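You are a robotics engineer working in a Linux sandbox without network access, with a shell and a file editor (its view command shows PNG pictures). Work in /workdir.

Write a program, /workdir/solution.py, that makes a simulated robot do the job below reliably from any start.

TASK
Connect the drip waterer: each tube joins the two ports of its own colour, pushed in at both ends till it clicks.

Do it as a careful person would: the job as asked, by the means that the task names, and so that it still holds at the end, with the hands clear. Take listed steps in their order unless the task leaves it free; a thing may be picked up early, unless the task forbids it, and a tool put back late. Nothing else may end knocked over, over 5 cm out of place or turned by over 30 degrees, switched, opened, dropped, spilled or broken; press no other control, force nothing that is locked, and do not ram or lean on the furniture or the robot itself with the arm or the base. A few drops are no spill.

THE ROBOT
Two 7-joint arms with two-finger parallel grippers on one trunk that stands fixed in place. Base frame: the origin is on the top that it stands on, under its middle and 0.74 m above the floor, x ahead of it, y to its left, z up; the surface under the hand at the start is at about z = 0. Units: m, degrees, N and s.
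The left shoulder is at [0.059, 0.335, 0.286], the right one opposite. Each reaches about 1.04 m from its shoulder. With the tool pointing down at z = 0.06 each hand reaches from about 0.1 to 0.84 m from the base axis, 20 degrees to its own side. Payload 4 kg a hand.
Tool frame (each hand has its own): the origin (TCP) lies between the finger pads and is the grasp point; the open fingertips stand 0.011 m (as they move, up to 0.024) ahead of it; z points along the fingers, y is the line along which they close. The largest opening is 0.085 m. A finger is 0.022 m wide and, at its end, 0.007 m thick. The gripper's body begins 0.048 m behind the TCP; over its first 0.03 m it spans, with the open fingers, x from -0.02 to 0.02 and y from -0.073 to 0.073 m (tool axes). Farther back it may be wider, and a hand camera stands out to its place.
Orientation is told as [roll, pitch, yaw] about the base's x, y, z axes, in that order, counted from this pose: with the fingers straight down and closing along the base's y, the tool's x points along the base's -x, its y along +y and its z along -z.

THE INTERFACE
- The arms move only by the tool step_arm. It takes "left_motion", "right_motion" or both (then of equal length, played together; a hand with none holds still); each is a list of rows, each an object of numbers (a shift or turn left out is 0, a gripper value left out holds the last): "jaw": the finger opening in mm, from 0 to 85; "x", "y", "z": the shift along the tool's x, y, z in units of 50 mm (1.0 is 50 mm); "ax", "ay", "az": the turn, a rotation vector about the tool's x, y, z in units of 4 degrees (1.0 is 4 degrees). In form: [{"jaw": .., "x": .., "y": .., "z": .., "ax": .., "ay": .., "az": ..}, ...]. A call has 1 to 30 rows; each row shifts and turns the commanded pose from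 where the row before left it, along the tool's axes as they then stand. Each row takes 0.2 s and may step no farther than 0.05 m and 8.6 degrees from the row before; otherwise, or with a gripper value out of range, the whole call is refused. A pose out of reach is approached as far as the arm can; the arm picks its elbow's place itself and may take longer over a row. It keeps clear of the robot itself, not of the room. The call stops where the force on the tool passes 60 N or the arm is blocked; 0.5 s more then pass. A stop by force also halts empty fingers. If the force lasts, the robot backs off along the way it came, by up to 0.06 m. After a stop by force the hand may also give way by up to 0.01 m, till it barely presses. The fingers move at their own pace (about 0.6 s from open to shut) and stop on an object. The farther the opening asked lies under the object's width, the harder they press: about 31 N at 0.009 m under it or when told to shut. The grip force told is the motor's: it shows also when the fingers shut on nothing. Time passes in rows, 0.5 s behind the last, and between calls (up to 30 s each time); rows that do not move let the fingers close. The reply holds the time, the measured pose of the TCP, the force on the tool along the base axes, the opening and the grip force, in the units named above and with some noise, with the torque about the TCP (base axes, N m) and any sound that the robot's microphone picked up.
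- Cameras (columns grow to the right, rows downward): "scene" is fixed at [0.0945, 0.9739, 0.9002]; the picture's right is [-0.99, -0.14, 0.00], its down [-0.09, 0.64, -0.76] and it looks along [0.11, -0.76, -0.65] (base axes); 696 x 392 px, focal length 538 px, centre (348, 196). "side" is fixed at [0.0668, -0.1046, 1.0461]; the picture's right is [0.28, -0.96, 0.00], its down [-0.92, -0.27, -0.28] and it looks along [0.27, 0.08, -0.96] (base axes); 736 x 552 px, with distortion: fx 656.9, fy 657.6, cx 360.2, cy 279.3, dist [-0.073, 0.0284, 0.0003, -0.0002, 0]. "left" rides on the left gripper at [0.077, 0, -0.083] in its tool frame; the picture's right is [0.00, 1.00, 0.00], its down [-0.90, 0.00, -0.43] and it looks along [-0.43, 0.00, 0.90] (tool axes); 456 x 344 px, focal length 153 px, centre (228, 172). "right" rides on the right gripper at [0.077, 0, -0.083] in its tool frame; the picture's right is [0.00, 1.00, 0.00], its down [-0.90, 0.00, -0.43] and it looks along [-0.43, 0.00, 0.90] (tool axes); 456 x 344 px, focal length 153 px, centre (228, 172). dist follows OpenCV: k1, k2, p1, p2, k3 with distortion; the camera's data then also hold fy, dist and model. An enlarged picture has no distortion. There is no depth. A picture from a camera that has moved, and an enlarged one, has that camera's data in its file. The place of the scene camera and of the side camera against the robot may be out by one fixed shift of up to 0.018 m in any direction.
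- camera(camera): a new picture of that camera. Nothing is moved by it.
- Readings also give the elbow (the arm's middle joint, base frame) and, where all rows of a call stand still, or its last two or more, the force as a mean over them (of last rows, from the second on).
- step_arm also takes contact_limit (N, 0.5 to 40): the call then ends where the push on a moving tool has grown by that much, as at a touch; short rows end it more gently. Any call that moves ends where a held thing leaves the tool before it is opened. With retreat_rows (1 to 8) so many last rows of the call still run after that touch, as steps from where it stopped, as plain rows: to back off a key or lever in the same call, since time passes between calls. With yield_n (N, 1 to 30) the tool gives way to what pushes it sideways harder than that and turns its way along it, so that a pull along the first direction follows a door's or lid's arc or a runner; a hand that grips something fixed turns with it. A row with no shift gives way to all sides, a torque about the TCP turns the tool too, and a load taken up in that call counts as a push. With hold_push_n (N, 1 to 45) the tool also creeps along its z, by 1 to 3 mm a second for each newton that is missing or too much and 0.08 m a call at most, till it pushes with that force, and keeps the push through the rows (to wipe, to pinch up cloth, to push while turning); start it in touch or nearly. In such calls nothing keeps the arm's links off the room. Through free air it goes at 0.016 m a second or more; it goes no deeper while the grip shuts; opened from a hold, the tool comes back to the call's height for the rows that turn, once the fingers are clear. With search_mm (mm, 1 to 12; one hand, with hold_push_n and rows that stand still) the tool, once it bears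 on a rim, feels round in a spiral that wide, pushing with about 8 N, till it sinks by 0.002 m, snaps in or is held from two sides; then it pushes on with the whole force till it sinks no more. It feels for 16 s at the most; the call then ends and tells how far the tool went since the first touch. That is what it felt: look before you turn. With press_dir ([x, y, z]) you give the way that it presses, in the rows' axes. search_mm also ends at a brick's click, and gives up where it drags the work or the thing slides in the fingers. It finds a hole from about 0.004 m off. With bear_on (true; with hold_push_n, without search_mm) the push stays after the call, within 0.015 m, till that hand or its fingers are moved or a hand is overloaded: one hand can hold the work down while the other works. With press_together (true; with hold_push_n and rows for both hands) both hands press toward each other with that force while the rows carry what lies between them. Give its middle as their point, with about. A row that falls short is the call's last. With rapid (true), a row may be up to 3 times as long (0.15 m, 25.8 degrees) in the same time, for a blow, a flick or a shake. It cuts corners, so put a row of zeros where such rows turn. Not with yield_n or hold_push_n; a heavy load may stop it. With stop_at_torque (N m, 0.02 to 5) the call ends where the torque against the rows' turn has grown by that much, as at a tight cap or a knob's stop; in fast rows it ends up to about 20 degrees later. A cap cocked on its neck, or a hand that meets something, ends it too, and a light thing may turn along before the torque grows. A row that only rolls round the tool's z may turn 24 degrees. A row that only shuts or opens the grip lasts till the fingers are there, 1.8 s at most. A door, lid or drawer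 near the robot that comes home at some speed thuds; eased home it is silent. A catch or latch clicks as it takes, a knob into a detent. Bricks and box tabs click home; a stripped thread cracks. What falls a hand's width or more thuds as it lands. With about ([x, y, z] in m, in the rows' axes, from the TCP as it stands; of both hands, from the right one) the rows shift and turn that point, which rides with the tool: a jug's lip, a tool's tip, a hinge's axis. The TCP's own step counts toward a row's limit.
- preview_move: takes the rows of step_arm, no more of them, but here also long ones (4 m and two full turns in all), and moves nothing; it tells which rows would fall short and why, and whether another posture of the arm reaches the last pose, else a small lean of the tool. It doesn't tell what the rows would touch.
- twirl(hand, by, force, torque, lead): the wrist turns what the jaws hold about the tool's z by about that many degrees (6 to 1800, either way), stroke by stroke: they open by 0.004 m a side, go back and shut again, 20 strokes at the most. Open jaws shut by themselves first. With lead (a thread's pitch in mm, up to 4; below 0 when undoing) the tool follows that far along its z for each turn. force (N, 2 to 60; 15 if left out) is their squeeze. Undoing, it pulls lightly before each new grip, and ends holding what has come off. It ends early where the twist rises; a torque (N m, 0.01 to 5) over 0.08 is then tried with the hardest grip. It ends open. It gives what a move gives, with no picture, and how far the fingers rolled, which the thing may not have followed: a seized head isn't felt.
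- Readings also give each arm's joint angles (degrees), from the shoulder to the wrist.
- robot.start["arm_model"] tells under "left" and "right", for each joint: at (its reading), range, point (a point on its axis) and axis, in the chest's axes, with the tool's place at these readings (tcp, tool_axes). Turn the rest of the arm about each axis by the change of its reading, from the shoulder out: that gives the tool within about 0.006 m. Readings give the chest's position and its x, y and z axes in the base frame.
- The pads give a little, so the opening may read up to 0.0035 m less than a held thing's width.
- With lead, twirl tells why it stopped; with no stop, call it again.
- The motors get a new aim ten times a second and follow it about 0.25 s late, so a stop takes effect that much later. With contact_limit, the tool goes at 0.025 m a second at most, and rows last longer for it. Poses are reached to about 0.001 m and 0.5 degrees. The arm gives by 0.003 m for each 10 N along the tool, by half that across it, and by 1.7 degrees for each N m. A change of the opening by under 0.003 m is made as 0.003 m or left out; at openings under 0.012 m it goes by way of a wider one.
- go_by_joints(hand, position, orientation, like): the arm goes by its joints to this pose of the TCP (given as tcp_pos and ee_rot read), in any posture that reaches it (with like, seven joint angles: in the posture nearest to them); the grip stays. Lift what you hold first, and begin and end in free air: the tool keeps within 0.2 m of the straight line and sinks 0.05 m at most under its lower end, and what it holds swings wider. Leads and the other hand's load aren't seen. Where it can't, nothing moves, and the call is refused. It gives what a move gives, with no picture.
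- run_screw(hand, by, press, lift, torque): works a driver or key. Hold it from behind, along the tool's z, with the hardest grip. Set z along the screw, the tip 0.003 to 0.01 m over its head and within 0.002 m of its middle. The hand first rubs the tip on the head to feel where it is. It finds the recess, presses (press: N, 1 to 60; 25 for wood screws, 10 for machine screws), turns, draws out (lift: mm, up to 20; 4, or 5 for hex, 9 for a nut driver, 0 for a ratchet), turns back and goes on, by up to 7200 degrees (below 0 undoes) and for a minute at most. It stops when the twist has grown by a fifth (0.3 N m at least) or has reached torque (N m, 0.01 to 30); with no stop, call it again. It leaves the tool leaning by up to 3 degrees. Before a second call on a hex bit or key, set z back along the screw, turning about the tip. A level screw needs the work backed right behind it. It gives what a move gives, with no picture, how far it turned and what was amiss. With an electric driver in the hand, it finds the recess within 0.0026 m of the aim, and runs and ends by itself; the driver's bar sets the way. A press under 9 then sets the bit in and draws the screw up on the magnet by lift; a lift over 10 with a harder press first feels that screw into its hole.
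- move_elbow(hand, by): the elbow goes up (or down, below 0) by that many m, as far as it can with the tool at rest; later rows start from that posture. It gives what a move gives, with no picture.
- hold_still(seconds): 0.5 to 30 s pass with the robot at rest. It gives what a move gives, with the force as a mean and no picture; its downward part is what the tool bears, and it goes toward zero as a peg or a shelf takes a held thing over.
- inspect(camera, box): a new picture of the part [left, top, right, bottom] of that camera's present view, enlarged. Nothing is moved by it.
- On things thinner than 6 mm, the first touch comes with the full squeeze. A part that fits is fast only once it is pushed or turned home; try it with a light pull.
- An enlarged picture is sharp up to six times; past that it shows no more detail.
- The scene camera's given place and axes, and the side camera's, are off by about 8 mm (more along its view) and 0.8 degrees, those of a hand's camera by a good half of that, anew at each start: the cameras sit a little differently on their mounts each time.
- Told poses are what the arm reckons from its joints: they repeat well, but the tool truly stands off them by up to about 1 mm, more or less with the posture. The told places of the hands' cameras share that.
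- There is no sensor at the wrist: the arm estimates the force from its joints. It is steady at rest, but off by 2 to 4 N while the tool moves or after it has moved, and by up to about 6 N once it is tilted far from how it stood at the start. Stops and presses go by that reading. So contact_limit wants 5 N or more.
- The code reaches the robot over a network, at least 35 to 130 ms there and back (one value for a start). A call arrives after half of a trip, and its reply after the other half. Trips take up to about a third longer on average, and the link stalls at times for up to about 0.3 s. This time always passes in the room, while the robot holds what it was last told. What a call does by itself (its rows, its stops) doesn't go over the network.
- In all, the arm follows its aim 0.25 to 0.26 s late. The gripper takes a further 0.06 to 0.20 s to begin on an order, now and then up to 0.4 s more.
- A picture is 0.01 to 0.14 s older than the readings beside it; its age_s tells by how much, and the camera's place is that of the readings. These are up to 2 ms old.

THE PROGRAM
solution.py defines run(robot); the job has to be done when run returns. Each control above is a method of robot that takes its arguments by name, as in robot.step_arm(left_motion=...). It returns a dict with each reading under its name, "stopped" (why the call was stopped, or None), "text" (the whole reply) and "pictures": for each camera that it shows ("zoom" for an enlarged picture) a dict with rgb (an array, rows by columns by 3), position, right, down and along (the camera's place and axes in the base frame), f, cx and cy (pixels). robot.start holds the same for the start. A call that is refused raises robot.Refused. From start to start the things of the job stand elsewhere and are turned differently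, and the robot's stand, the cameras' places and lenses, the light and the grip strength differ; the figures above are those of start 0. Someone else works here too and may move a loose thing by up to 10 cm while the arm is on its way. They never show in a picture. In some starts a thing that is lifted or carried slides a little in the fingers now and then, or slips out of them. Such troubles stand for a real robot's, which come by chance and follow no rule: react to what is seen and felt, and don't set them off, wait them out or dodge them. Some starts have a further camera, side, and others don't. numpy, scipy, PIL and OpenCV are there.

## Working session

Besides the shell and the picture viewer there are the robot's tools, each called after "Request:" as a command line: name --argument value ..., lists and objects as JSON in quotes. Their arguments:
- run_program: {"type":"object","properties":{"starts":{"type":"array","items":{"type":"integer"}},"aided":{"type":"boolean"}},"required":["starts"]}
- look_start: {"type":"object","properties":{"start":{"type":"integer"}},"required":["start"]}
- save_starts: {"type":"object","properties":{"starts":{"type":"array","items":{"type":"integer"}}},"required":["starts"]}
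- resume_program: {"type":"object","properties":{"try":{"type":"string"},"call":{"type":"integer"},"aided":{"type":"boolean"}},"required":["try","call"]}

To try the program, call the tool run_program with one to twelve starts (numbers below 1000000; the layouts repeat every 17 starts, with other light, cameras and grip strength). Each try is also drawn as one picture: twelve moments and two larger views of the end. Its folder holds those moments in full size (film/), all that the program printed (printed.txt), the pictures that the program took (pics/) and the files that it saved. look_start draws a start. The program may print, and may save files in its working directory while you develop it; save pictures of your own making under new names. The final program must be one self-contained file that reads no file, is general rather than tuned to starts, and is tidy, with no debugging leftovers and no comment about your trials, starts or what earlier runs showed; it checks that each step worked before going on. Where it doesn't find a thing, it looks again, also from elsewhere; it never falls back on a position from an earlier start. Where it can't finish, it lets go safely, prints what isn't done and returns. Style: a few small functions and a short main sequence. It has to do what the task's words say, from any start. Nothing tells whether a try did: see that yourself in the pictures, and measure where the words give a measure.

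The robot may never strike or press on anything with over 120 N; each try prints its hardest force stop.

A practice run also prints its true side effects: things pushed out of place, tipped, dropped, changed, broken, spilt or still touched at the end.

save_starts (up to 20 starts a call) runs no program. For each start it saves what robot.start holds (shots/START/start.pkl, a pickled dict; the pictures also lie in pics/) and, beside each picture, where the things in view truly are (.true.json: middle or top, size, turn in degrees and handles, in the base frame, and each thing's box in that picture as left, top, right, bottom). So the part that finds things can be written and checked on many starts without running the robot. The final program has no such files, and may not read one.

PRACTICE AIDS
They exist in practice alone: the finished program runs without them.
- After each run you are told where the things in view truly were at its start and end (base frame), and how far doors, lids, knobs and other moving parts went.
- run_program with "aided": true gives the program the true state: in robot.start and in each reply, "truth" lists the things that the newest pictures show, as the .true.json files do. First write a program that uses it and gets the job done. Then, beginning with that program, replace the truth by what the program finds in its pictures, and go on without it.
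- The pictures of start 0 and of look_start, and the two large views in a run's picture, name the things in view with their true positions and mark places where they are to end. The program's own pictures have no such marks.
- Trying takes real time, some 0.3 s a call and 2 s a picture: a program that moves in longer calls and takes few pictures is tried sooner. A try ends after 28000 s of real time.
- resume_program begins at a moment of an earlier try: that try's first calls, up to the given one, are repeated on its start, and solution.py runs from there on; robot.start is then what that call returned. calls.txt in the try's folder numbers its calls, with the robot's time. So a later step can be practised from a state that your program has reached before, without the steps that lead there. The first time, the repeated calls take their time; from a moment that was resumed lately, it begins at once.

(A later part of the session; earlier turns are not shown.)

```bash
cd /workdir && cat p3.py
```

```text
# ---------------------------------------------------------------- the job

LOOKOUTS = [(0.28, 0.0, 0.38), (0.42, 0.14, 0.38), (0.42, -0.14, 0.38)]
WORK_HALF_WIDTH, TRAVEL_HEIGHT, CARRY_HEIGHT, STAND_OFF = 0.462, 0.21, 0.105, 0.026
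COUPLER_JAW, TUBE_JAW, MOST_TILT = 22, 15, 30

Plan = namedtuple("Plan", "cost lean")
NO_PLAN = Plan(np.inf, None)


def cheapest(plans):
    return min(plans, key=lambda plan: plan.cost, default=NO_PLAN)


class Table:
    """What is known of the things on the table, and what a hand can do among them."""

    def __init__(self, arms):
        self.arms, self.stations = arms, make_stations()
        self.pump = self.stations[0]
        self.view, self.ends, self.awkward = None, [], []

    def open_ports(self, colours=HUES):
        return [(station, colour) for colour in colours for station in self.stations if colour in station.open_ports()]

    def partner(self, station, colour):
        return next(other for other in self.stations if colour in other.ports and other is not station)

    def hands_for(self, station, colour):
        """Both arms, the better first: the left one serves the left one of a tube's ports, which leaves the tube in a plain bow."""
        return self.arms if station.pose[1] > self.partner(station, colour).pose[1] else self.arms[::-1]

    def tasks(self, arm):
        """Each loose end with the station that it belongs in; first the tubes that are half done, and the ends that suit this arm."""
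        tasks = []
        for colour in sorted(HUES, key=lambda c: len(self.open_ports([c]))):
            stations = sorted((s for s, _ in self.open_ports([colour])), key=lambda s: s.pose[1])
            ends = sorted((e for e in self.ends if e.colour == colour), key=lambda e: e.centre[1] + 0.1 * heading(e.yaw)[1])
            if len(ends) == 1 and ends[0].yaw > 0:
                stations = stations[-1:]
            tasks += sorted(zip(ends, stations), key=lambda task: self.hands_for(task[1], colour)[0] is not arm)
        return tasks

    def gap(self, points, skip=None):
        """The least distance from points to the stations and to the sides of the work area."""
        return min([WORK_HALF_WIDTH - np.abs(points[:, 1]).max()] + [s.gap(points) for s in self.stations if s is not skip])

    def trouble(self, arm, places, lean, skip=None):
        """How awkward these places are for a hand at this lean: 0 is at ease, over 1 will not do."""
        axes = attitude(*lean)
        tight = (0.02 - min(self.gap(HAND @ axes.T + place, skip) for place in places)) / 0.016
        shoulder = self.arms[arm is self.arms[0]].shoulder
        tight = max(0, tight, (0.27 - np.linalg.norm(places[0] - 0.31 * axes[:, 2] - shoulder)) / 0.05)
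        return tight if tight > 1 else max([tight] + [arm.posture(place, lean)[1] for place in places])

    def easiest(self, arm, options, skip=None):
        """The best plan among (penalty, places, lean) options."""
        best = NO_PLAN
        for penalty, places, lean in sorted(options, key=lambda option: option[0]):
            if penalty < best.cost and (trouble := self.trouble(arm, places, lean, skip)) <= 1:
                best = cheapest([best, Plan(penalty + trouble, lean)])
        return best

    def plan_push(self, arm, station, colour, tilt):
        """How a hand at this tilt can bring a coupler up to a port and push it home."""
        yaw, options = station.pose[2], []
        seat = station.port(colour) - (COUPLER_HALF + 0.002) * heading(yaw)
        if tilt < station.least_tilt or self.gap(seat - np.outer([0.03, 0.045, 0.06], heading(yaw)), station) < 0.008:
            return NO_PLAN
        for roll in (0, 8, -8, 16, -16, 24, -24):
            place = seat - 0.022 * attitude(yaw, tilt, roll)[:, 2]
            options.append((abs(roll) / 50, [place, place - STAND_OFF * heading(yaw)], (yaw, tilt, roll)))
        return self.easiest(arm, options, station)

    def plan_grip(self, arm, point, yaw, tilts, rolls, jaw):
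        leans = [(arm.natural(yaw), tilt, roll) for tilt in tilts for roll in rolls]
        return self.easiest(arm, [(abs(lean[1] - tilts[0]) / 40 + abs(lean[2]) / 20, [grip_place(point, lean, jaw)], lean) for lean in leans])

    def push_costs(self, arm, station, colour):
        """The tilts at which a hand can serve a port, with what each costs."""
        costs = {tilt: self.plan_push(arm, station, colour, tilt).cost + abs(tilt - 16) / 60 for tilt in (10, 16, 22, 28)}
        return {tilt: cost for tilt, cost in costs.items() if cost < np.inf}

    def plan_pick(self, arm, end, push_costs):
        """How a hand can take a coupler so that it can then plug it in."""
        leans = [(arm.natural(end.yaw), tilt, roll) for tilt in push_costs for roll in (0, 8, -8, 15, -15)]
        return self.easiest(arm, [(push_costs[lean[1]] + abs(lean[2]) / 20, [grip_place(end.centre, lean, COUPLER_JAW)], lean) for lean in leans])

    def is_free(self, point, yaw, colour, radius, jaw):
        """Whether the fingers have room on both sides of a coupler or tube here, and have not failed here before."""
        return (all(np.linalg.norm(point - spot) > 0.008 for spot in self.awkward)
                and not crowded(self.view, other_tubes(self.view, colour), point, yaw, radius, jaw))

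    def plan_shift(self, end):
        """Any way to take hold of a coupler, or of the tube behind it: (arm, point, lean, radius), or None."""
        holds = [(end.centre, end.yaw, COUPLER_RADIUS, COUPLER_JAW)] + [(*along, TUBE_RADIUS, TUBE_JAW) for along in trace(self.view, end)]
        for point, yaw, radius, jaw in holds:
            if self.is_free(point, yaw, end.colour, radius, jaw):
                tilts, rolls = ((10, 0, 20, -10), (0, 8, -8, 15, -15)) if radius == COUPLER_RADIUS else ((0, 10, -10), (0,))
                plans = {arm: cheapest(self.plan_grip(arm, point, yaw + turn, tilts, rolls, jaw) for turn in (0, 180)) for arm in self.arms}
                arm = min(plans, key=lambda arm: plans[arm].cost)
                if plans[arm].lean:
                    return arm, point, plans[arm].lean, radius
        return None

    def resting_place(self, arm, end, station):
        """The place and lean at which this hand can lay down the end that it holds, where that is easy to take again."""
        others, partner = other_tubes(self.view, end.colour), self.partner(station, end.colour)
        anchor = partner.port(end.colour)
        tether = np.linalg.norm([end.centre - anchor, station.port(end.colour) - anchor], axis=1).max() if end.colour in partner.joined else 1
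        patch, options = lattice(np.arange(-0.07, 0.04, 0.003), np.arange(-0.03, 0.031, 0.003), [0]), []
        for centre in lattice(np.arange(0.24, 0.41, 0.02), np.arange(-0.3, 0.31, 0.02), [COUPLER_RADIUS]):
            distance = np.linalg.norm((centre - end.centre)[:2])
            if 0.03 < distance < 0.3 and np.linalg.norm(centre - anchor) < tether and self.gap(centre[None]) > 0.06:
                for turn in range(-90, 91, 30):
                    crowding = self.view.sample(others, centre + patch @ frame(end.yaw + turn)).mean()
                    options.append((distance + abs(turn) / 900 + abs(centre[0] - 0.34) / 2 + abs(centre[1]) / 4 + 3 * crowding, turn, centre))
        taker = self.hands_for(station, end.colour)[0]
        costs = self.push_costs(taker, station, end.colour) or {16: 0}
        for _, turn, centre in sorted(options, key=lambda option: option[0])[:200]:
            lean = (arm.lean[0] + turn, np.clip(arm.lean[1], -10, 28), 0)
            place = centre + (arm.place - end.centre) @ frame(turn)
            if (self.trouble(arm, [place], lean) < 0.9
                    and self.plan_pick(taker, End(end.colour, centre, end.yaw + turn), costs).cost < min(costs.values()) + 0.9):
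                log("   rest at", centre[:2], round(end.yaw + turn), round(_, 2))  #D
                return place, lean
        raise Setback("there is no free place to lay the tube down")

    def is_hemmed_in(self, station):
        return any(all(self.plan_push(self.hands_for(station, colour)[0], station, colour, tilt).lean is None for tilt in (16, 10, 22, 28))
                   for colour in station.open_ports())

    def roomier_pose(self, planter):
        """A pose within a little way of where a planter first stood at which a hand has more room at its ports, or None."""
        def middle(pose):
            return planter.at([0.065, 0, 0], pose)

        def room(pose):
            hand = HAND @ attitude(pose[2], 12, 0).T + 0.021 * UP
            return min(self.gap(hand + planter.port(c, pose) - back * heading(pose[2]), planter) for c in planter.open_ports() for back in (0.02, 0.046))

        outline = np.array([p for p in lattice(np.linspace(0, 0.13, 14), np.linspace(-0.08, 0.08, 17), [0.03]) if p[0] in (0, 0.13) or abs(p[1]) == 0.08])
        farthest = max(s.at(lattice(*zip(*s.boxes()[0])))[:, 0].max() for s in self.stations) + 0.016
        outward, best = np.sign(planter.pose[1]), (room(planter.pose) + 0.004, None)
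        for dx, dy, turn in lattice(np.arange(-0.03, 0.011, 0.005), np.arange(0.012, 0.043, 0.005), np.arange(0, 25, 4)):
            yaw = planter.home[2] - outward * turn
            pose = np.r_[(middle(planter.home) + [dx, outward * dy, 0] - 0.065 * heading(yaw))[:2], yaw]
            score = min(room(pose), 0.015) - np.hypot(dx, dy) / 20 - turn / 20000
            if (np.hypot(dx, dy) < 0.0425 and score > best[0] and planter.at(outline, pose)[:, 0].max() < farthest
                    and all(self.gap(planter.at(outline, p), planter) > 0.003 for p in np.linspace(planter.pose, pose, 6)[1:])):
                best = (score, pose)
        log("   room", round(room(planter.pose), 3), "->", round(best[0], 3), planter.pose, best[1])  #D
        return best[1]


class Job:
    """The steps that change the table. One arm works while the other is parked."""

    def __init__(self, robot):
        self.arm = Arm(robot, "left")
        self.table = Table([self.arm, Arm(robot, "right")])

    # Looking

    def use(self, arm):
        if arm is not self.arm:
            self.arm.park()
        self.arm = arm
        if not arm.calibrated:
            self.calibrate(arm)

    def overlook(self, lookout):
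        self.arm.fly(lookout, [0, 12, 0], 0.2)
        self.arm.rest()
        return self.arm.panorama()

    def find_pump(self):
        self.table.arms[1].park()
        for lookout in LOOKOUTS:
            pose, colours = locate(self.overlook(lookout), self.table.pump)
            if len(colours) >= 3:
                self.table.pump.pose = pose
                return
        raise Setback("the pump was not found")

    def calibrate(self, arm):
        """Measure how the camera sits on the hand, from the pump's rings and from the fingers themselves."""
        pump, views = self.table.pump, []
        middle = pump.at([0, 0, PORT_HEIGHT])
        arm.fly(middle + [-0.16, 0, 0.22], [0, 15, 0], 0.2)
        arm.jaw(15)
        tips = arm.place + arm.axes @ [0.011, 0, 0.012]
        fingers = arm.look(tips, 6)
        arm.jaw(85)
        for yaw, tilt, back, up in (0, 15, 0.12, 0.14), (-30, 15, 0.11, 0.11), (0, 0, 0.07, 0.12), (30, 15, 0.11, 0.11), (0, 35, 0.08, 0.07):
            yaw += pump.pose[2]
            arm.fly(middle - back * heading(yaw) + up * UP, [yaw, tilt, 0])
            arm.rest(0.8)
            views.append(arm.look(middle, 2.4))
        arm.fly(middle + [-0.12, 0, 0.2], [0, 15, 0])
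        arm.mount, pump.pose = fit_mount(views, pump, (fingers, tips, mirror_column(fingers, tips)))
        arm.calibrated = True

    def survey(self):
        """Find the open ports and the loose couplers, looking from further places while any is missing."""
        table, seen, found = self.table, set(), []
        for lookout in LOOKOUTS:
            view = self.overlook(lookout)
            if lookout is LOOKOUTS[0]:
                table.view = view
            for station in table.stations:
                pose, colours = locate(view, station)
                if set(colours) & station.joined: log("   SEEN OPEN", station.name, colours, station.joined)  #D
                if set(colours) - station.joined and station not in seen:
                    seen.add(station)
                    station.update(pose, colours)
                if station.pose is not None:
                    view.blank(station)
            found += [fit for colour in HUES if table.open_ports([colour]) for fit in spot_couplers(view, colour)]
            if self.keep_ends(found, 0.72) and all(station in seen for station, _ in table.open_ports()):
                return
        log("   weak survey", [s.name for s in seen], [(e.colour, e.centre[:2], round(e.yaw), round(m, 2)) for e, m in found if 0.5 < m < 0.75])  #D
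        self.keep_ends(found, 0.55)
        if any(station.pose is None for station in table.stations):
            raise Setback("a planter or the canister was not found")

    def keep_ends(self, found, least):
        """Take the best matches as the loose ends, one for each open port; tells whether there are enough."""
        ends = self.table.ends = []
        for end, match in sorted(found, key=lambda fit: -fit[1]):
            known = [other for other in ends if other.colour == end.colour]
            if (match > least and len(known) < len(self.table.open_ports([end.colour]))
                    and all(np.linalg.norm(other.centre - end.centre) > 0.02 for other in known)):
                ends.append(end)
        return len(ends) == len(self.table.open_ports())

    # Handling

    def hover(self, arm, place, lean):
        self.use(arm)
        arm.fly(place * [1, 1, 0] + TRAVEL_HEIGHT * UP, lean, 0.2)
        arm.jaw(40)
        arm.fly(place + 0.065 * UP, lean)
        arm.rest()

    def pick(self, arm, end, lean):
        """Take a coupler from the table; returns how it sits in the fingers."""
        self.hover(arm, grip_place(end.centre, lean, COUPLER_JAW), lean)
        near, match = fit_coupler(arm.look(end.centre, 5), end.colour, end.centre)
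        turn = (near.yaw - end.yaw + 180) % 360 - 180
        log("   close", (near.centre - end.centre)[:2] * 1000, round(turn, 1), round(match, 2))  #D
        self.table.awkward.append(end.centre)
        if match < 0.75 or abs(turn) > 20 or np.linalg.norm(near.centre - end.centre) > 0.012:
            raise Setback("the coupler does not lie as it seemed to")
        lean = (lean[0] + turn, *lean[1:])
        back = 0.002 * np.sign(heading(lean[0]) @ heading(near.yaw)) * heading(near.yaw)
        arm.grip(grip_place(near.centre - back, lean, COUPLER_JAW), lean, COUPLER_JAW, 2 * COUPLER_RADIUS)
        self.table.awkward.pop()
        return Hold(arm.axes.T @ (near.centre - arm.place) * [1, 0, 1], lean[1])

    def pick_tube(self, arm, colour, point, lean):
        self.hover(arm, grip_place(point, lean, TUBE_JAW), lean)
        self.table.awkward.append(point)
        point = centre_on_tube(arm.look(point, 5), colour, point, lean[0])
        arm.grip(grip_place(point, lean, TUBE_JAW), lean, TUBE_JAW, 2 * TUBE_RADIUS)

    def check_hold(self, arm, hold):
        hold, match = sight_hold(arm.look(arm.place + arm.axes @ hold.offset, 6), arm.place, arm.axes, hold)
        if match < 0.4:
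            raise Setback("the coupler is not seen in the fingers")
        return hold

    def carry(self, arm, place, lean):
        """Lift what the hand holds and bring it to carrying height over a place, round the stations."""
        width = arm.opening
        if arm.glide(arm.place * [1, 1, 0] + CARRY_HEIGHT * UP, contact_limit=15)["stopped"]:
            raise Setback("the tube is caught or has slipped out")
        start, goal = np.r_[arm.place, arm.lean], np.r_[place[:2], CARRY_HEIGHT, lean]

        def margin(route):
            poses = np.vstack([np.linspace(a, b, 8) for a, b in zip(route, route[1:])])[2:-2]
            return min(0.02, min(self.table.gap(pose[:3] + HAND @ attitude(*pose[3:]).T) for pose in poses))

        routes = [[start, goal]] + [[start, start + (goal - start) * share + [-back, 0, up, 0, 0, 0], goal]
                                    for back, up, share in itertools.product((0.04, 0.08, 0.12), (0, 0.05), (0.5, 0.8, 0.2))]
        route = max(routes, key=margin)
        if margin(route) < 0.02 or len(route) > 2: log("   route", len(route), round(margin(route), 3))  #D
        for pose in route[1:]:
            arm.fly(pose[:3], pose[3:], 0.1)
            if arm.opening < width - 0.002:
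                raise Setback("it slipped out of the fingers")

    def line_up(self, arm, hold, station, colour):
        """Bring the held coupler, level, to a little way before its port; returns how it then sits in the fingers."""
        for move in range(3):
            tilt = np.clip(hold.tilt, station.least_tilt, MOST_TILT)
            lean = self.table.plan_push(arm, station, colour, tilt).lean
            if lean is None or abs(tilt - hold.tilt) > 4:
                raise Setback("the coupler sits askew in the fingers")
            place = station.port(colour) - (STAND_OFF + COUPLER_HALF) * heading(lean[0]) - attitude(*lean) @ hold.offset
            if move == 0:
                self.carry(arm, place, lean)
            if arm.glide(place - 0.001 * UP, lean, contact_limit=10)["stopped"]:
                raise Setback("the hand was stopped in front of the port")
            arm.rest()
            before, hold = hold, self.check_hold(arm, hold)
            if abs(hold.tilt - before.tilt) < 4:
                return hold
        raise Setback("the coupler keeps turning in the fingers")

    def plug(self, arm, hold, station, colour):
        """Push the held coupler into its port till it clicks, and try it with a light pull."""
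        hold = self.line_up(arm, hold, station, colour)
        lean, ahead, clicks = arm.lean, heading(arm.lean[0]), arm.clicks
        port = sight_socket(arm.look(station.port(colour), 6), colour, station.port(colour), lean[0], lean[2])
        if port is None:
            raise Setback(f"the {colour} port is not where it was")
        seat = port - COUPLER_HALF * ahead - attitude(*lean) @ hold.offset
        arm.glide(seat - (STEM_LENGTH + 0.005) * ahead, lean)
        arm.rest(0.5)
        arm.glide(seat - (STEM_LENGTH + 0.002) * ahead, lean)
        for push in (18, 26):
            if arm.clicks == clicks:
                reply = arm.step([{}] * 3, hold_push_n=push, search_mm=5, press_dir=(arm.axes.T @ ahead).tolist())
                log("   pushed", np.round(frame(lean[0]) @ (arm.place - seat) * 1000, 1), arm.force, reply.get("heard"), reply["stopped"][28:70], arm.joints.round())  #D
        home = arm.place
        arm.glide(home - 0.003 * ahead)
        log("   pulled", round((home - arm.place) @ ahead * 1000, 1), round(arm.force @ ahead, 1))  #D
        if arm.clicks == clicks or (home - arm.place) @ ahead > 0.0015:
            arm.look(arm.place + arm.axes @ hold.offset, 6)  #D
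            arm.glide(seat - STAND_OFF * ahead, pace=0.002, contact_limit=12)
            raise Setback(f"the {colour} coupler did not click home")
        station.joined.add(colour)

    def lay_down(self, arm, end, station):
        """Lay the end that the hand holds on the table, where it is easy to take again."""
        place, lean = self.table.resting_place(arm, end, station)
        self.carry(arm, place, lean)
        arm.glide(grip_place(place * [1, 1, 0], lean, COUPLER_JAW) * UP + place * [1, 1, 0] + 0.002 * UP, lean, contact_limit=8)

    def let_go(self):
        """Open the fingers a little and lift the hand clear."""
        arm = self.arm
        if arm.place[2] < TRAVEL_HEIGHT - 0.02:
            arm.jaw(max(COUPLER_JAW, arm.opening * 1000 + 6))
            arm.glide(arm.place - 0.02 * arm.axes[:, 2])
            arm.glide(arm.place + 0.045 * UP)
            arm.fly(arm.place * [1, 1, 0] + TRAVEL_HEIGHT * UP, arm.lean)

    # Whole steps

    def connect(self, arm, end, station, lean):
        log("connect", end.colour, end.centre[:2], "to", station.name, arm.name, np.round(lean))  #D
        hold = self.pick(arm, end, lean)
        try:
            hold = self.check_hold(arm, hold)
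            self.plug(arm, hold, station, end.colour)
        except Setback as setback:
            log("   trouble:", setback)  #D
            if arm.opening > 0.01:
                self.lay_down(arm, End(end.colour, arm.place + arm.axes @ hold.offset, arm.lean[0]), station)
            raise

    def shift(self, end, station, arm, point, lean, radius):
        """Move an end that can't be plugged in from where it lies."""
        log("shift", end.colour, end.centre[:2], round(end.yaw), arm.name, point[:2], np.round(lean), radius)  #D
        if radius == COUPLER_RADIUS:
            self.pick(arm, end, lean)
        else:
            self.pick_tube(arm, end.colour, point, lean)
        self.lay_down(arm, end, station)

    def nudge(self, planter, pose):
        """Take a planter by its outer rim and slide it to a pose near by."""
        arm = self.table.arms[int(planter.pose[1] < 0)]
        planter.nudges += 1
        rim = [0.025, arm.side * RIM_OFFSET, SOIL_HEIGHT]
        options = [(tilt / 20 + abs(roll) / 20, [grip_place(planter.at(rim, p), (p[2], tilt, roll), 24, SOIL_HEIGHT) for p in (planter.pose, pose)],
                    (planter.pose[2], tilt, roll)) for tilt in (0, 6, 12, 18) for roll in (0, 6 * arm.side)]
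        lean = self.table.easiest(arm, options, planter).lean
        log("nudge", planter.name, planter.pose, pose, lean)  #D
        if lean is None:
            raise Setback(f"the {planter.name} is out of reach")
        start, goal = next(places for _, places, option in options if option == lean)
        self.hover(arm, start, lean)
        arm.grip(start, lean, 24, RIM_WIDTH)
        arm.look(start + 0.02 * arm.axes[:, 2], 5)  #D
        arm.glide(goal, (pose[2], *lean[1:]), pace=0.003)
        arm.rest(1)  #D
        log("   slid", (arm.place - goal) * 1000, arm.force, arm.opening)  #D
        arm.look(goal, 3)  #D

    def advance(self):
        """Do the next thing that brings the job nearer its end; tells whether there was any."""
        table = self.table
        for station in table.stations[2:]:
            if station.nudges < 3 and table.is_hemmed_in(station) and (pose := table.roomier_pose(station)) is not None:
                self.nudge(station, pose)
                return True
        tasks = table.tasks(self.arm)
        for choice, (end, station) in itertools.product((0, 1), tasks):
            arm = table.hands_for(station, end.colour)[choice]
            if table.is_free(end.centre, end.yaw, end.colour, COUPLER_RADIUS, COUPLER_JAW):
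                if lean := table.plan_pick(arm, end, table.push_costs(arm, station, end.colour)).lean:
                    self.connect(arm, end, station, lean)
                    return True
            log("   no plan for", end.colour, end.centre[:2], round(end.yaw), station.name, arm.name)  #D
        for end, station in tasks:
            if way := table.plan_shift(end):
                self.shift(end, station, *way)
                return True
        return False


def run(robot):
    job = Job(robot)
    job.find_pump()
    job.use(job.arm)
    for _ in range(24):
        job.survey()
        try:
            if not job.table.open_ports() or not job.advance():
                break
        except Setback as setback:
            print("Setback:", setback)
        job.let_go()
    job.arm.park()
    print(" " * 1500)  #D
    print("open:", [(s.name, c) for s, c in job.table.open_ports()])
```

```bash
cd /workdir && cat p1.py; cat dbg.py; cat t_plan.py
```

```text
"""Connect the drip waterer: push both couplers of every tube into the two ports of its colour.

Lengths are in metres and angles in degrees. A lean is (yaw, tilt, roll) of a hand; a pose is (x, y, yaw).
"""
import itertools
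from collections import namedtuple

import cv2
import numpy as np
from scipy import ndimage
from scipy.optimize import least_squares, minimize
from scipy.spatial.transform import Rotation

UP = np.array([0.0, 0.0, 1.0])
FINGERS_DOWN = np.diag([-1.0, 1.0, -1.0])
# Hue and its spread for each tube, shortest first, so that later tubes lie round the earlier ones.
HUES = {"white": None, "yellow": (48, 11), "blue": (223, 16), "green": (131, 25), "red": (0, 12)}
PORT_HEIGHT, RING_OUTER, RING_INNER = 0.036, 0.0147, 0.0059
COUPLER_RADIUS, COUPLER_HALF, STEM_LENGTH, TUBE_RADIUS = 0.0075, 0.012, 0.011, 0.003
RIM_OFFSET, RIM_WIDTH, SOIL_HEIGHT = 0.076, 0.008, 0.0685

End = namedtuple("End", "colour centre yaw")
# How a coupler sits in the fingers: its middle in the tool's axes, and the tilt of the hand at which it is level.
Hold = namedtuple("Hold", "offset tilt")


class Setback(Exception):
    """A step did not work; the hand lets go and the job is looked over again."""


# ---------------------------------------------------------------- geometry

def heading(yaw):
    return np.array([np.cos(np.radians(yaw)), np.sin(np.radians(yaw)), 0.0])


def frame(yaw):
    """Rows: ahead, left and up for something that faces along yaw."""
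    return np.array([heading(yaw), heading(yaw + 90), UP])


def attitude(yaw, tilt, roll):
    """Tool axes for a hand that faces along yaw, leans back by tilt and rolls about that heading."""
    return Rotation.from_euler("yxz", [-tilt, roll, yaw], degrees=True).as_matrix() @ FINGERS_DOWN


def ramp(x, zero, one):
    return np.clip((x - zero) / (one - zero), 0, 1)


def lattice(*axes):
    return np.stack(np.meshgrid(*axes, indexing="ij"), -1).reshape(-1, len(axes))


def circles(yaw, radii, angles):
    """Points (angles by radii by 3) on upright circles that face along yaw; angle 0 is the top."""
    angles = np.radians(angles)[:, None]
    return (np.cos(angles) * UP - np.sin(angles) * heading(yaw + 90))[:, None] * np.asarray(radii)[:, None]


def barrel(*sections):
    """Corners of an eight-sided body along x, from its (x, half width) sections."""
    angles = np.radians(np.arange(22.5, 360, 45))
    return np.array([[x, r * 1.082 * np.cos(a), r * 1.082 * np.sin(a)] for x, r in sections for a in angles])


BODY = barrel((-0.012, 0.0065), (-0.011, 0.0075), (0.011, 0.0075), (0.012, 0.0065))
BOOT = barrel((-0.020, 0.0037), (-0.012, 0.0046))
STEM = barrel((0.012, 0.0028), (0.022, 0.0028), (0.023, 0.002))
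TAIL = barrel((-0.040, 0.008), (-0.020, 0.0037))


def facet_edges():
    """The edges of a coupler that show from behind, and last three lines across its smooth top, as pairs of points."""
    def rim(x, radius, first=-67.5, last=67.5):
        angles = np.radians(np.arange(first, last + 1, 45))
        return np.c_[np.full(len(angles), x), radius * np.sin(angles), radius * np.cos(angles)]

    rear, front = rim(-0.011, 0.0081), rim(0.011, 0.0081)
    lines = [rear, front, (rear[1], front[1]), (rear[2], front[2]), rim(-0.011, 0.0081, 112.5, 157.5), rim(-0.011, 0.0081, -157.5, -112.5),
             rim(-0.012, 0.007), rim(-0.02, 0.0039, -45, 45), rim(-0.02, 0.0039, 80, 125), rim(-0.02, 0.0039, -125, -80), rim(-0.008, 0.0081)]
    return np.array([pair for line in lines for pair in zip(line, line[1:])])


EDGES = facet_edges()


class Station:
    """A thing with ports. Its pose is that of the middle of the face that bears them, looking into it."""

    def __init__(self, name, ports, blocks, least_tilt=10, leeway=0.15):
        self.name, self.ports, self.least_tilt, self.leeway = name, ports, least_tilt, leeway
        self.blocks = [((near, -half, 0), (far, half, top)) for near, far, half, top in blocks]
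        self.joined = set()
        self.pose = self.home = None
        self.nudges = 0

    def open_ports(self):
        return [colour for colour in self.ports if colour not in self.joined]

    def update(self, pose, colours):
        """Take over a newly seen pose if the station has moved; home is where it stood before the robot moved it."""
        if self.pose is None or max(np.linalg.norm(self.port(c, pose) - self.port(c)) for c in colours) > 0.005:
            log("  ", self.name, "at", pose, "was", self.pose)  #D
            self.pose, self.home = pose, self.home if self.nudges else pose

    def at(self, local, pose=None):
        """Points given in this station's own axes, as places in the room."""
        x, y, yaw = self.pose if pose is None else pose
        return np.asarray(local) @ frame(yaw) + [x, y, 0]

    def port(self, colour, pose=None):
        return self.at([0, self.ports[colour], PORT_HEIGHT], pose)

    def boxes(self):
        plugs = [((-0.032, self.ports[c] - COUPLER_RADIUS, PORT_HEIGHT - COUPLER_RADIUS),
                  (0, self.ports[c] + COUPLER_RADIUS, PORT_HEIGHT + COUPLER_RADIUS)) for c in self.joined]
        return np.array(self.blocks + plugs)

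    def gap(self, points, pose=None):
        """The least distance from these points to the station; below zero where one is inside."""
        x, y, yaw = self.pose if pose is None else pose
        local = ((points - [x, y, 0]) @ frame(yaw).T)[:, None]
        boxes = self.boxes()
        beyond = np.maximum(boxes[:, 0] - local, local - boxes[:, 1])
        return (np.linalg.norm(np.maximum(beyond, 0), axis=-1) + np.minimum(beyond.max(-1), 0)).min()


def make_stations():
    """The kit: where each port sits to the left of its face's middle, and blocks (near, far, half width, top)."""
    planter = [(0, 0.13, 0.08, 0.075), (0.03, 0.13, 0.08, 0.155)]
    return [Station("pump", {"white": 0.08, "blue": 0.04, "red": 0.0, "green": -0.04, "yellow": -0.08}, [(0, 0.075, 0.104, 0.072)], leeway=0.005),
            Station("canister", {"white": 0.0}, [(0, 0.23, 0.055, 0.128), (0.01, 0.21, 0.025, 0.166)], least_tilt=25),
            Station("left planter", {"red": 0.04, "blue": -0.04}, planter),
            Station("right planter", {"yellow": 0.04, "green": -0.04}, planter)]


# ---------------------------------------------------------------- seeing

def values_at(image, pixels):
    """An image's values between its pixels; zero outside it."""
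    flat = np.resize((pixels - 0.5).astype(np.float32), (pixels.size // 2048 + 1, 1024, 2))
    values = cv2.remap(np.asarray(image, np.float32), flat, None, cv2.INTER_LINEAR)
    return values.reshape(-1, *image.shape[2:])[:pixels.size // 2].reshape(pixels.shape[:-1] + image.shape[2:])


class View:
    """A hand camera's picture, with its pose corrected for how the camera sits on its mount."""

    def __init__(self, picture, mount):
        self.picture, self.rgb, self.tints = picture, picture["rgb"], {}
        told = np.column_stack([picture["right"], picture["down"], picture["along"]])
        self.origin = picture["position"] + told @ mount[:3]
        self.axes = (Rotation.from_matrix(told) * Rotation.from_rotvec(mount[3:])).as_matrix()
        self.f, self.centre = picture["f"], np.array([picture["cx"], picture["cy"]])

    def project(self, points):
        local = (points - self.origin) @ self.axes
        return self.centre + self.f * local[..., :2] / np.maximum(local[..., 2:], 1e-3)

    def onto(self, pixels, point, normal):
        """Where the rays through these pixels meet a plane."""
        flat = (pixels - self.centre) / self.f
        rays = np.concatenate([flat, np.ones_like(flat[..., :1])], -1) @ self.axes.T
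        return self.origin + rays * ((point - self.origin) @ normal / (rays @ normal))[..., None]

    def sample(self, image, points):
        """Values of an image of this view at points in the room."""
        return values_at(image, self.project(points))

    def tint(self, colour):
        """How much each pixel looks like this colour, from 0 to 1."""
        if not self.tints:
            smooth = cv2.GaussianBlur(self.rgb.astype(np.float32) / 255, (0, 0), 0.7)
            hue, saturation, value = cv2.split(cv2.cvtColor(smooth, cv2.COLOR_RGB2HSV))
            for name, band in HUES.items():
                if band is None:
                    self.tints[name] = ramp(saturation, 0.28, 0.18) * ramp(value, 0.25, 0.40)
                else:
                    off = np.abs((hue - band[0] + 180) % 360 - 180)
                    self.tints[name] = ramp(off, band[1] + 3, band[1] - 3) * ramp(saturation, 0.25, 0.42) * ramp(value, 0.06, 0.12)
        return self.tints[colour]

    def blank(self, station):
        """Take a station out of the tints, so that it is not mistaken for anything else."""
        for (low, high), colour in itertools.product(station.boxes(), HUES):
            corners = self.project(station.at(lattice(*zip(low - 0.002, high + 0.002))))
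            cv2.fillConvexPoly(self.tint(colour), cv2.convexHull(corners.astype(np.int32)), 0)


def spot_rings(view, colour):
    """The likeliest open ports of this colour in a picture, as (score, centre)."""
    tint = view.tint(colour)
    places = lattice(np.arange(0.3, 0.72, 0.002), np.arange(-0.48, 0.48, 0.002), [PORT_HEIGHT])
    places = places[(view.sample(tint, places[:, None] + [0.01 * UP, -0.01 * UP]) > 0.3).all(1)]
    places = places[view.sample(view.rgb, places).max(1) < 0.8 * view.sample(view.rgb, places + 0.01 * UP).max(1)]
    if len(places) == 0:
        return []
    scores = np.zeros(len(places))
    for yaw in range(-30, 31, 10):
        points = places[:, None, None] + circles(yaw, [0.002, 0.0085, 0.012, 0.019], np.arange(0, 360, 30))
        rgb, coloured = view.sample(view.rgb, points), view.sample(tint, points)
        paint = np.median(rgb[:, :, 1:3], (1, 2), keepdims=True) + 1
        alike = (coloured * ramp(np.linalg.norm(rgb - paint, axis=-1) / np.linalg.norm(paint, axis=-1), 0.35, 0.15)).mean(1)
        scores = np.maximum(scores, coloured[..., 1:3].mean((1, 2)) * (1 - alike[:, 0]) * (1 - alike[:, 3]))
    found = []
    while scores.max() > 0.55 and len(found) < 4:
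        found.append((scores.max(), places[scores.argmax()]))
        scores[np.linalg.norm(places - found[-1][1], axis=1) < 0.02] = 0
    return found


def ring_edges(view, centre, yaw):
    """Pixels on the outer and inner rim of a port's ring, and the radius that each should have."""
    angles = np.arange(0, 360, 7.5)
    paint = np.median(view.sample(view.rgb, centre + circles(yaw, [0.009, 0.011], angles)), (0, 1))
    pixels, radii = [], []
    for radius, span in ((RING_OUTER, 0.0035), (RING_INNER, -0.002)):
        points = centre + circles(yaw, radius + np.linspace(-span, span, 41), angles)
        change = np.linalg.norm(view.sample(view.rgb, points) - paint, axis=-1)
        slope = ndimage.gaussian_filter1d(change, 2.5, axis=1, order=1)
        k = slope.argmax(1)
        sound = (k > 2) & (k < 38) & (change[:, 0] < 0.3 * np.linalg.norm(paint)) & (slope.max(1) > 0.8)
        pixels.append(view.project(points[np.arange(len(k)), k])[sound])
        radii.append(np.full(sound.sum(), radius))
    return np.concatenate(pixels), np.concatenate(radii)


def ring_misfit(view, edges, centre, yaw):
    """How far, in millimetres, each of these edge pixels lies off its rim."""
    return (np.linalg.norm(view.onto(edges[0], centre, heading(yaw)) - centre, axis=1) - edges[1]) * 1000


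def fit_rings(view, station, pose, centres):
    """A station's pose from the rims of its rings, given roughly as {colour: centre}, and the share of rim that fits."""
    for _ in range(4):
        edges = {colour: ring_edges(view, centre, pose[2]) for colour, centre in centres.items()}
        if sum(len(radii) for _, radii in edges.values()) < 20:
            return pose, 0.0
        fit = least_squares(lambda p: np.concatenate([ring_misfit(view, e, station.port(c, p), p[2]) for c, e in edges.items()]),
                            pose, loss="soft_l1", f_scale=0.3, x_scale=[0.001, 0.001, 1])
        pose, centres = fit.x, {colour: station.port(colour, fit.x) for colour in centres}
    return pose, (np.abs(fit.fun) < 1.0).sum() / (96 * len(centres))


def locate(view, station):
    """The pose of a station from its open ports in a picture, and the colours of the ports seen."""
    rings = [(colour, score, centre) for colour in station.ports for score, centre in spot_rings(view, colour)
             if station.pose is None or np.linalg.norm(centre - station.port(colour)) < station.leeway]
    best = (0.0, None, {})
    for colour, _, centre in rings:
        def fellows(pose):
            return {c: other for c, _, other in rings if np.linalg.norm(other - station.port(c, pose)) < 0.007}

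        poses = [np.r_[(centre - station.ports[colour] * heading(yaw + 90))[:2], yaw] for yaw in sorted(range(-44, 45, 2), key=abs)]
        pose = max(poses, key=lambda p: len(fellows(p)))
        centres = fellows(pose)
        if len(centres) >= len(best[2]):
            pose, share = fit_rings(view, station, pose, centres)
            if share > 0.4 and abs(pose[2]) < 60 and share * len(centres) > best[0]:
                best = (share * len(centres), pose, centres)
    return best[1], list(best[2])


def fit_mount(views, pump, fingers):
    """How a camera sits on its mount, and the pump's pose, from views of its open ports taken from several sides.

    fingers is (view, point between the fingertips, column of that view about which they are mirrored).
    """
    sightings = []
    for k, view in enumerate(views):
        for colour in pump.open_ports():
            for centre in [c for _, c in spot_rings(view, colour) if np.linalg.norm(c - pump.port(colour)) < 0.03][:1]:
                for _ in range(3):
                    edges = ring_edges(view, centre, pump.pose[2])
                    centre = least_squares(lambda c: np.r_[ring_misfit(view, edges, c, pump.pose[2]), c - centre], centre,
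                                           loss="soft_l1", f_scale=0.3, x_scale=0.001).x
                if len(edges[1]) > 50:
                    sightings.append((k, colour, edges))
    if len({k for k, _, _ in sightings}) < 4:
        raise Setback("the pump's rings were not seen from enough sides")

    def misfit(x):
        mount, pose, slack = x[:6], x[6:9], x[9:].reshape(-1, 3)
        moved = [View(view.picture, mount) for view in views]
        rims = np.concatenate([ring_misfit(moved[k], edges, pump.port(c, pose) + slack[k], pose[2]) for k, c, edges in sightings])
        aside = View(fingers[0].picture, mount).project(fingers[1])[0] - fingers[2]
        return np.r_[rims / (1 + (rims / 0.6) ** 2) ** 0.25, aside * 3, mount[:3] * 200, mount[3:] * 100, slack.ravel() * 2000]

    scale = np.r_[[0.001] * 3, [0.005] * 3, 0.001, 0.001, 1, [0.001] * 3 * len(views)]
    x = least_squares(misfit, np.r_[np.zeros(6), pump.pose, np.zeros(3 * len(views))], x_scale=scale, xtol=1e-4, ftol=1e-4).x
    log("   mount", x[:9], len(sightings), np.abs(x[9:]).max())  #D
    return x[:6], x[6:9]


def mirror_column(view, middle):
    """The column of a picture about which the fingers, with this point between them, are mirror images."""
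    column, row = np.round(view.project(middle)).astype(int)
    grey = cv2.GaussianBlur(view.rgb[max(row - 20, 0):row + 70].astype(np.float32).mean(2), (0, 0), 1.2)
    slope = np.clip(np.gradient(grey, axis=1), -4, 4)
    columns = np.arange(max(column - 70, 110), min(column + 70, grey.shape[1] - 110))
    scores = [-(slope[:, c + 45:c + 110] * slope[:, c - 110:c - 45][:, ::-1]).sum() for c in columns]
    return columns[np.argmax(scores)]


def coupler_match(view, colour, centre, yaw):
    """How well a coupler at this place explains the picture: (outline, dark stem), each from 0 to 1."""
    shapes = [view.project(centre + part @ frame(yaw)) - 0.5 for part in (BODY, BOOT, STEM, TAIL)]
    halo = int(0.003 * view.f / max((centre - view.origin) @ view.axes[:, 2], 0.05)) + 1
    low = np.floor(np.vstack(shapes[:3]).min(0)).astype(int) - halo - 1
    high = np.ceil(np.vstack(shapes[:3]).max(0)).astype(int) + halo + 2
    if low.min() < 0 or high[0] > view.rgb.shape[1] or high[1] > view.rgb.shape[0]:
        return 0.0, 0.0
    window = np.s_[low[1]:high[1], low[0]:high[0]]
    tint, grey = view.tint(colour)[window], view.rgb[window].max(2)
    scale = max(1, 160 // max(tint.shape))
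    masks = []
    for shape in shapes:
        mask = np.zeros((tint.shape[0] * scale, tint.shape[1] * scale), np.uint8)
        corners = np.round(((shape - low + 0.5) * scale - 0.5) * 16).astype(np.int32)
        cv2.fillConvexPoly(mask, cv2.convexHull(corners), 255, cv2.LINE_AA, 4)
        masks.append(cv2.resize(mask, tint.shape[::-1], interpolation=cv2.INTER_AREA) / np.float32(255))
    solid = np.maximum(masks[0], masks[1])
    around = np.clip(cv2.dilate(solid, np.ones((2 * halo + 1,) * 2)) - np.maximum(solid, masks[3]), 0, 1)
    stem = np.clip(masks[2] - solid, 0, 1)
    dark = (1 - tint) * ramp(grey / ((grey * solid).sum() / solid.sum() + 1), 0.75, 0.45)
    return (tint * solid).sum() / (solid.sum() + (tint * around).sum()), (dark * stem).sum() / (stem.sum() + 1)


def fit_coupler(view, colour, near):
    """The coupler that lies on the table near a point, and how well it matches."""
    def match(x):
        centre = np.array([x[0], x[1], COUPLER_RADIUS])
        return np.dot(coupler_match(view, colour, centre, x[2]), [0.9, 0.1])

    def polish(yaw):
        start = np.array([near[0], near[1], yaw])
        simplex = np.vstack([start, start + np.diag([0.002, 0.002, 8])])
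        x = minimize(lambda x: -match(x), start, method="Nelder-Mead", options={"initial_simplex": simplex, "fatol": 2e-4, "xatol": 9}).x
        return End(colour, np.array([x[0], x[1], COUPLER_RADIUS]), (x[2] + 180) % 360 - 180), match(x)

    def tube_behind(end):
        line = np.linspace(0.022, 0.036, 8)[:, None] * heading(end.yaw)
        return (view.sample(view.tint(colour), end.centre - 0.002 * UP - line) - view.sample(view.tint(colour), end.centre + line)).mean()

    yaw = max(range(0, 360, 15), key=lambda yaw: match([near[0], near[1], yaw]))
    return max(polish(yaw), polish(yaw + 180), key=lambda fit: fit[1] + 0.2 * tube_behind(fit[0]))


def spot_couplers(view, colour):
    """What may be couplers of this colour on the table in a picture, as (end, match), the surest first."""
    xs, ys = np.arange(0.09, 0.62, 0.001), np.arange(-0.46, 0.46, 0.001)
    places = lattice(xs, ys, [COUPLER_RADIUS]).reshape(len(xs), len(ys), 3)
    depth = ndimage.distance_transform_edt(ndimage.binary_closing(view.sample(view.tint(colour), places) > 0.5))
    labels, _ = ndimage.label(depth > 5.5)
    found = []
    for k, box in enumerate(ndimage.find_objects(labels), 1):
        core = labels[box] == k
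        if depth[box][core].max() < 17 and max(core.shape) < 90:
            found.append(fit_coupler(view, colour, np.average(places[box][core], 0, (depth[box][core] - 5.5) ** 3)))
    return sorted(found, key=lambda fit: -fit[1])


def trace(view, end):
    """Points on the tube behind a coupler: (point, yaw toward the coupler)."""
    point, yaw = end.centre * [1, 1, 0] + TUBE_RADIUS * UP - 0.025 * heading(end.yaw), end.yaw
    for _ in range(20):
        yaws = yaw + np.arange(-45, 46, 5)
        rays = point - np.array([heading(a) for a in yaws])[:, None] * np.arange(0.004, 0.025, 0.002)[:, None]
        cover = view.sample(cv2.GaussianBlur(view.tint(end.colour), (0, 0), 1.5), rays).mean(1)
        if cover.max() < 0.25:
            return
        yaw = yaws[cover.argmax()]
        point = point - 0.01 * heading(yaw)
        yield point, yaw


def centre_on_tube(view, colour, point, yaw):
    """The point on the middle line of a tube that runs along yaw near this point."""
    points = point + lattice([-0.004, 0, 0.004], np.arange(-0.012, 0.0121, 0.0005), [0]) @ frame(yaw)
    tint = view.sample(view.tint(colour), points) > 0.5
    if not 18 < tint.sum() < 60:
        raise Setback("the tube does not lie as it seemed to")
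    return points[tint].mean(0)


def other_tubes(view, colour):
    """Where tubes of other colours lie in a picture, without the fringes that blur makes."""
    return cv2.morphologyEx(np.max([view.tint(other) for other in HUES if other != colour], 0), cv2.MORPH_OPEN, np.ones((3, 3)))


def crowded(view, others, centre, yaw, radius, jaw):
    """Whether another tube lies where the fingers would come down beside this point."""
    reach = np.arange(radius + 0.002, jaw / 2000 + 0.0085, 0.001)
    prints = lattice(np.arange(-0.014, 0.0141, 0.001), np.r_[-reach, reach], [0]) @ frame(yaw)
    return (view.sample(others, centre * [1, 1, 0] + 0.004 * UP + prints) > 0.5).sum() > 20


def edge_match(view, image, centres, axes, gap):
    """How well the edges of a coupler, at each of these places, lie on steps in an image."""
    corners = view.project(centres[:, None, None] + np.einsum("nij,ekj->neki", axes, EDGES))
    along = corners[:, :, 1:] - corners[:, :, :1]
    across = along[..., ::-1] * [gap, -gap] / np.linalg.norm(along, axis=-1, keepdims=True)
    pixels = corners[:, :, :1] + along * np.linspace(0.15, 0.85, 6)[:, None]
    steps = np.tanh(np.linalg.norm(values_at(image, pixels + across) - values_at(image, pixels - across), axis=-1) / 0.2).mean(2)
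    return (steps[:, :-3].sum(1) - steps[:, -3:].sum(1)) / (len(EDGES) - 3)


def sight_hold(view, place, tool, hold):
    """How a coupler now sits in the fingers of a tool at this place, and how well that matches; hold is how it last sat."""
    centre, axes = place + tool @ hold.offset, tool @ attitude(0, hold.tilt, 0).T
    ray = (centre - view.origin) / np.linalg.norm(centre - view.origin)
    shifts = np.array([np.cross(ray, axes[:, 1]), ray, axes[:, 1]]) / 1000
    coarse, fine = (cv2.GaussianBlur(np.log(view.rgb.astype(np.float32) + 20), (0, 0), blur) for blur in (1.5, 1.0))

    def match(x, image, gap):
        turned = axes @ Rotation.from_euler("xy", x[:, 3:], degrees=True).as_matrix()
        return edge_match(view, image, centre + x[:, :3] @ shifts, turned, gap) - 0.002 * x[:, 1] ** 2

    def polish(x):
        options = {"initial_simplex": np.vstack([x, x + np.diag([0.3, 1.5, 0.3, 4, 2])]), "xatol": 0.1, "fatol": 1e-4}
        fit = minimize(lambda x: -match(x[None], fine, 1.5)[0], x, method="Nelder-Mead", options=options)
        return -fit.fun - 0.06 * (max(abs(fit.x[0]) / 2, abs(fit.x[4]) / 4) > 1), fit.x

    seeds = []
    for pitch in np.arange(-24, np.degrees(np.arccos(ray @ axes[:, 0])) - 12, 2):
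        grid = lattice(np.arange(-9, 9.1, 0.4), [-3, 0, 3], [-0.8, 0, 0.8], np.arange(-20, 21, 8), [pitch])
        scores = match(grid, coarse, 2.5)
        seeds.append((scores.max() + (pitch == 0), grid[scores.argmax()]))
    score, x = max((polish(x) for _, x in sorted(seeds, key=lambda seed: -seed[0])[:6]), key=lambda fit: fit[0])
    log("   hold", np.round(x, 1), round(score, 2))  #D
    return Hold(hold.offset + tool.T @ (x[:3] @ shifts), hold.tilt + x[4]), score


def sight_socket(view, colour, port, yaw, roll):
    """Where a port's socket is, seen through the gap between the fingers; None if it is not near that place."""
    shifts = lattice([0], np.arange(-0.007, 0.0071, 0.00025), np.arange(-0.006, 0.0061, 0.00025)) @ frame(yaw)
    around, top = np.arange(0, 360, 15), roll + np.arange(-24, 25, 6)
    pairs = np.vstack([circles(yaw, [RING_INNER - 0.0005, RING_INNER + 0.0005], around), circles(yaw, [0.0028, 0.0037], around),
                       circles(yaw, [RING_OUTER - 0.0005, RING_OUTER + 0.0005], top)])
    rgb = view.sample(view.rgb, port + shifts[:, None, None] + pairs)
    scores = np.tanh(np.linalg.norm(rgb[:, :, 0] - rgb[:, :, 1], axis=-1) / 40).mean(1)
    socket = port + shifts[scores.argmax()]
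    painted = view.sample(view.tint(colour), socket + circles(yaw, [0.008, 0.010, 0.012], top)).mean()
    log("   socket", frame(yaw) @ (socket - port) * 1000, round(scores.max(), 2), round(painted, 2))  #D
    return view.onto(view.project(socket), port, UP) if scores.max() > 0.45 and painted > 0.3 else None
np.set_printoptions(precision=4, suppress=True, linewidth=220)  #D
def log(*a):  #D
    print(" ".join(str(x) for x in a).replace("array", "").replace("np.float64", "").replace("np.float32", ""))  #D
import pickle, time, sys, glob
exec(open('solution.py').read())
def data(s): return pickle.load(open((glob.glob(f'runs/008_start{s}/data.pkl')+glob.glob(f'runs/007_start{s}/data.pkl'))[0],'rb'))
res=pickle.load(open('tmp/sur.pkl','rb'))
class Rb: pass
def job(s):
    rb=Rb(); rb.start=pickle.load(open(f'shots/{s}/start.pkl','rb'))
    J=Job(rb).table; J.view=View(data(s)['left','pano'],res[s][0])
    for st,p in zip(J.stations,res[s][1]): st.pose=st.home=p; J.view.blank(st)
    J.ends=[End(*e) for e in res[s][2]]
    return J
if __name__=='__main__':
  for s in map(int,sys.argv[1:]):
    J=job(s); t0=time.time(); out=[]
    for st in J.stations[2:]:
        if J.is_hemmed_in(st):
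            p=J.roomier_pose(st)
            if p is not None: st.pose=p
    for e,st in J.tasks(J.arms[0]):
        a=J.hands_for(st,e.colour)[0]; p=J.plan_pick(a,e,J.push_costs(a,st,e.colour))
        free=J.is_free(e.centre,e.yaw,e.colour,COUPLER_RADIUS,COUPLER_JAW)
        if p.lean and free: out.append(f"{e.colour[0]}{a.name[0].upper()} {p.lean[1]}/{p.lean[2]}/{J.plan_push(a,st,e.colour,p.lean[1]).lean[2]} {p.cost:.1f}")
        else:
            why='crowd' if not free else 'PORT' if not any(J.plan_push(a,st,e.colour,t).lean for t in (10,16,22,28)) else 'reach'
            w=J.plan_shift(e)
            if w:
                arm=w[0]; arm.place=grip_place(w[1],w[2],22); arm.lean=np.array(w[2])
                try: r=J.resting_place(arm,e,st)
                except Setback: why+=' NOREST'
            out.append(f"{e.colour[0]}{a.name[0].upper()} {why} "+(f"[{w[0].name[0]} {np.round(w[2])} d={np.linalg.norm(w[1]-e.centre):.2f}]" if w else "NOWAY"))
    print(s,' | '.join(out),round(time.time()-t0,1))
```

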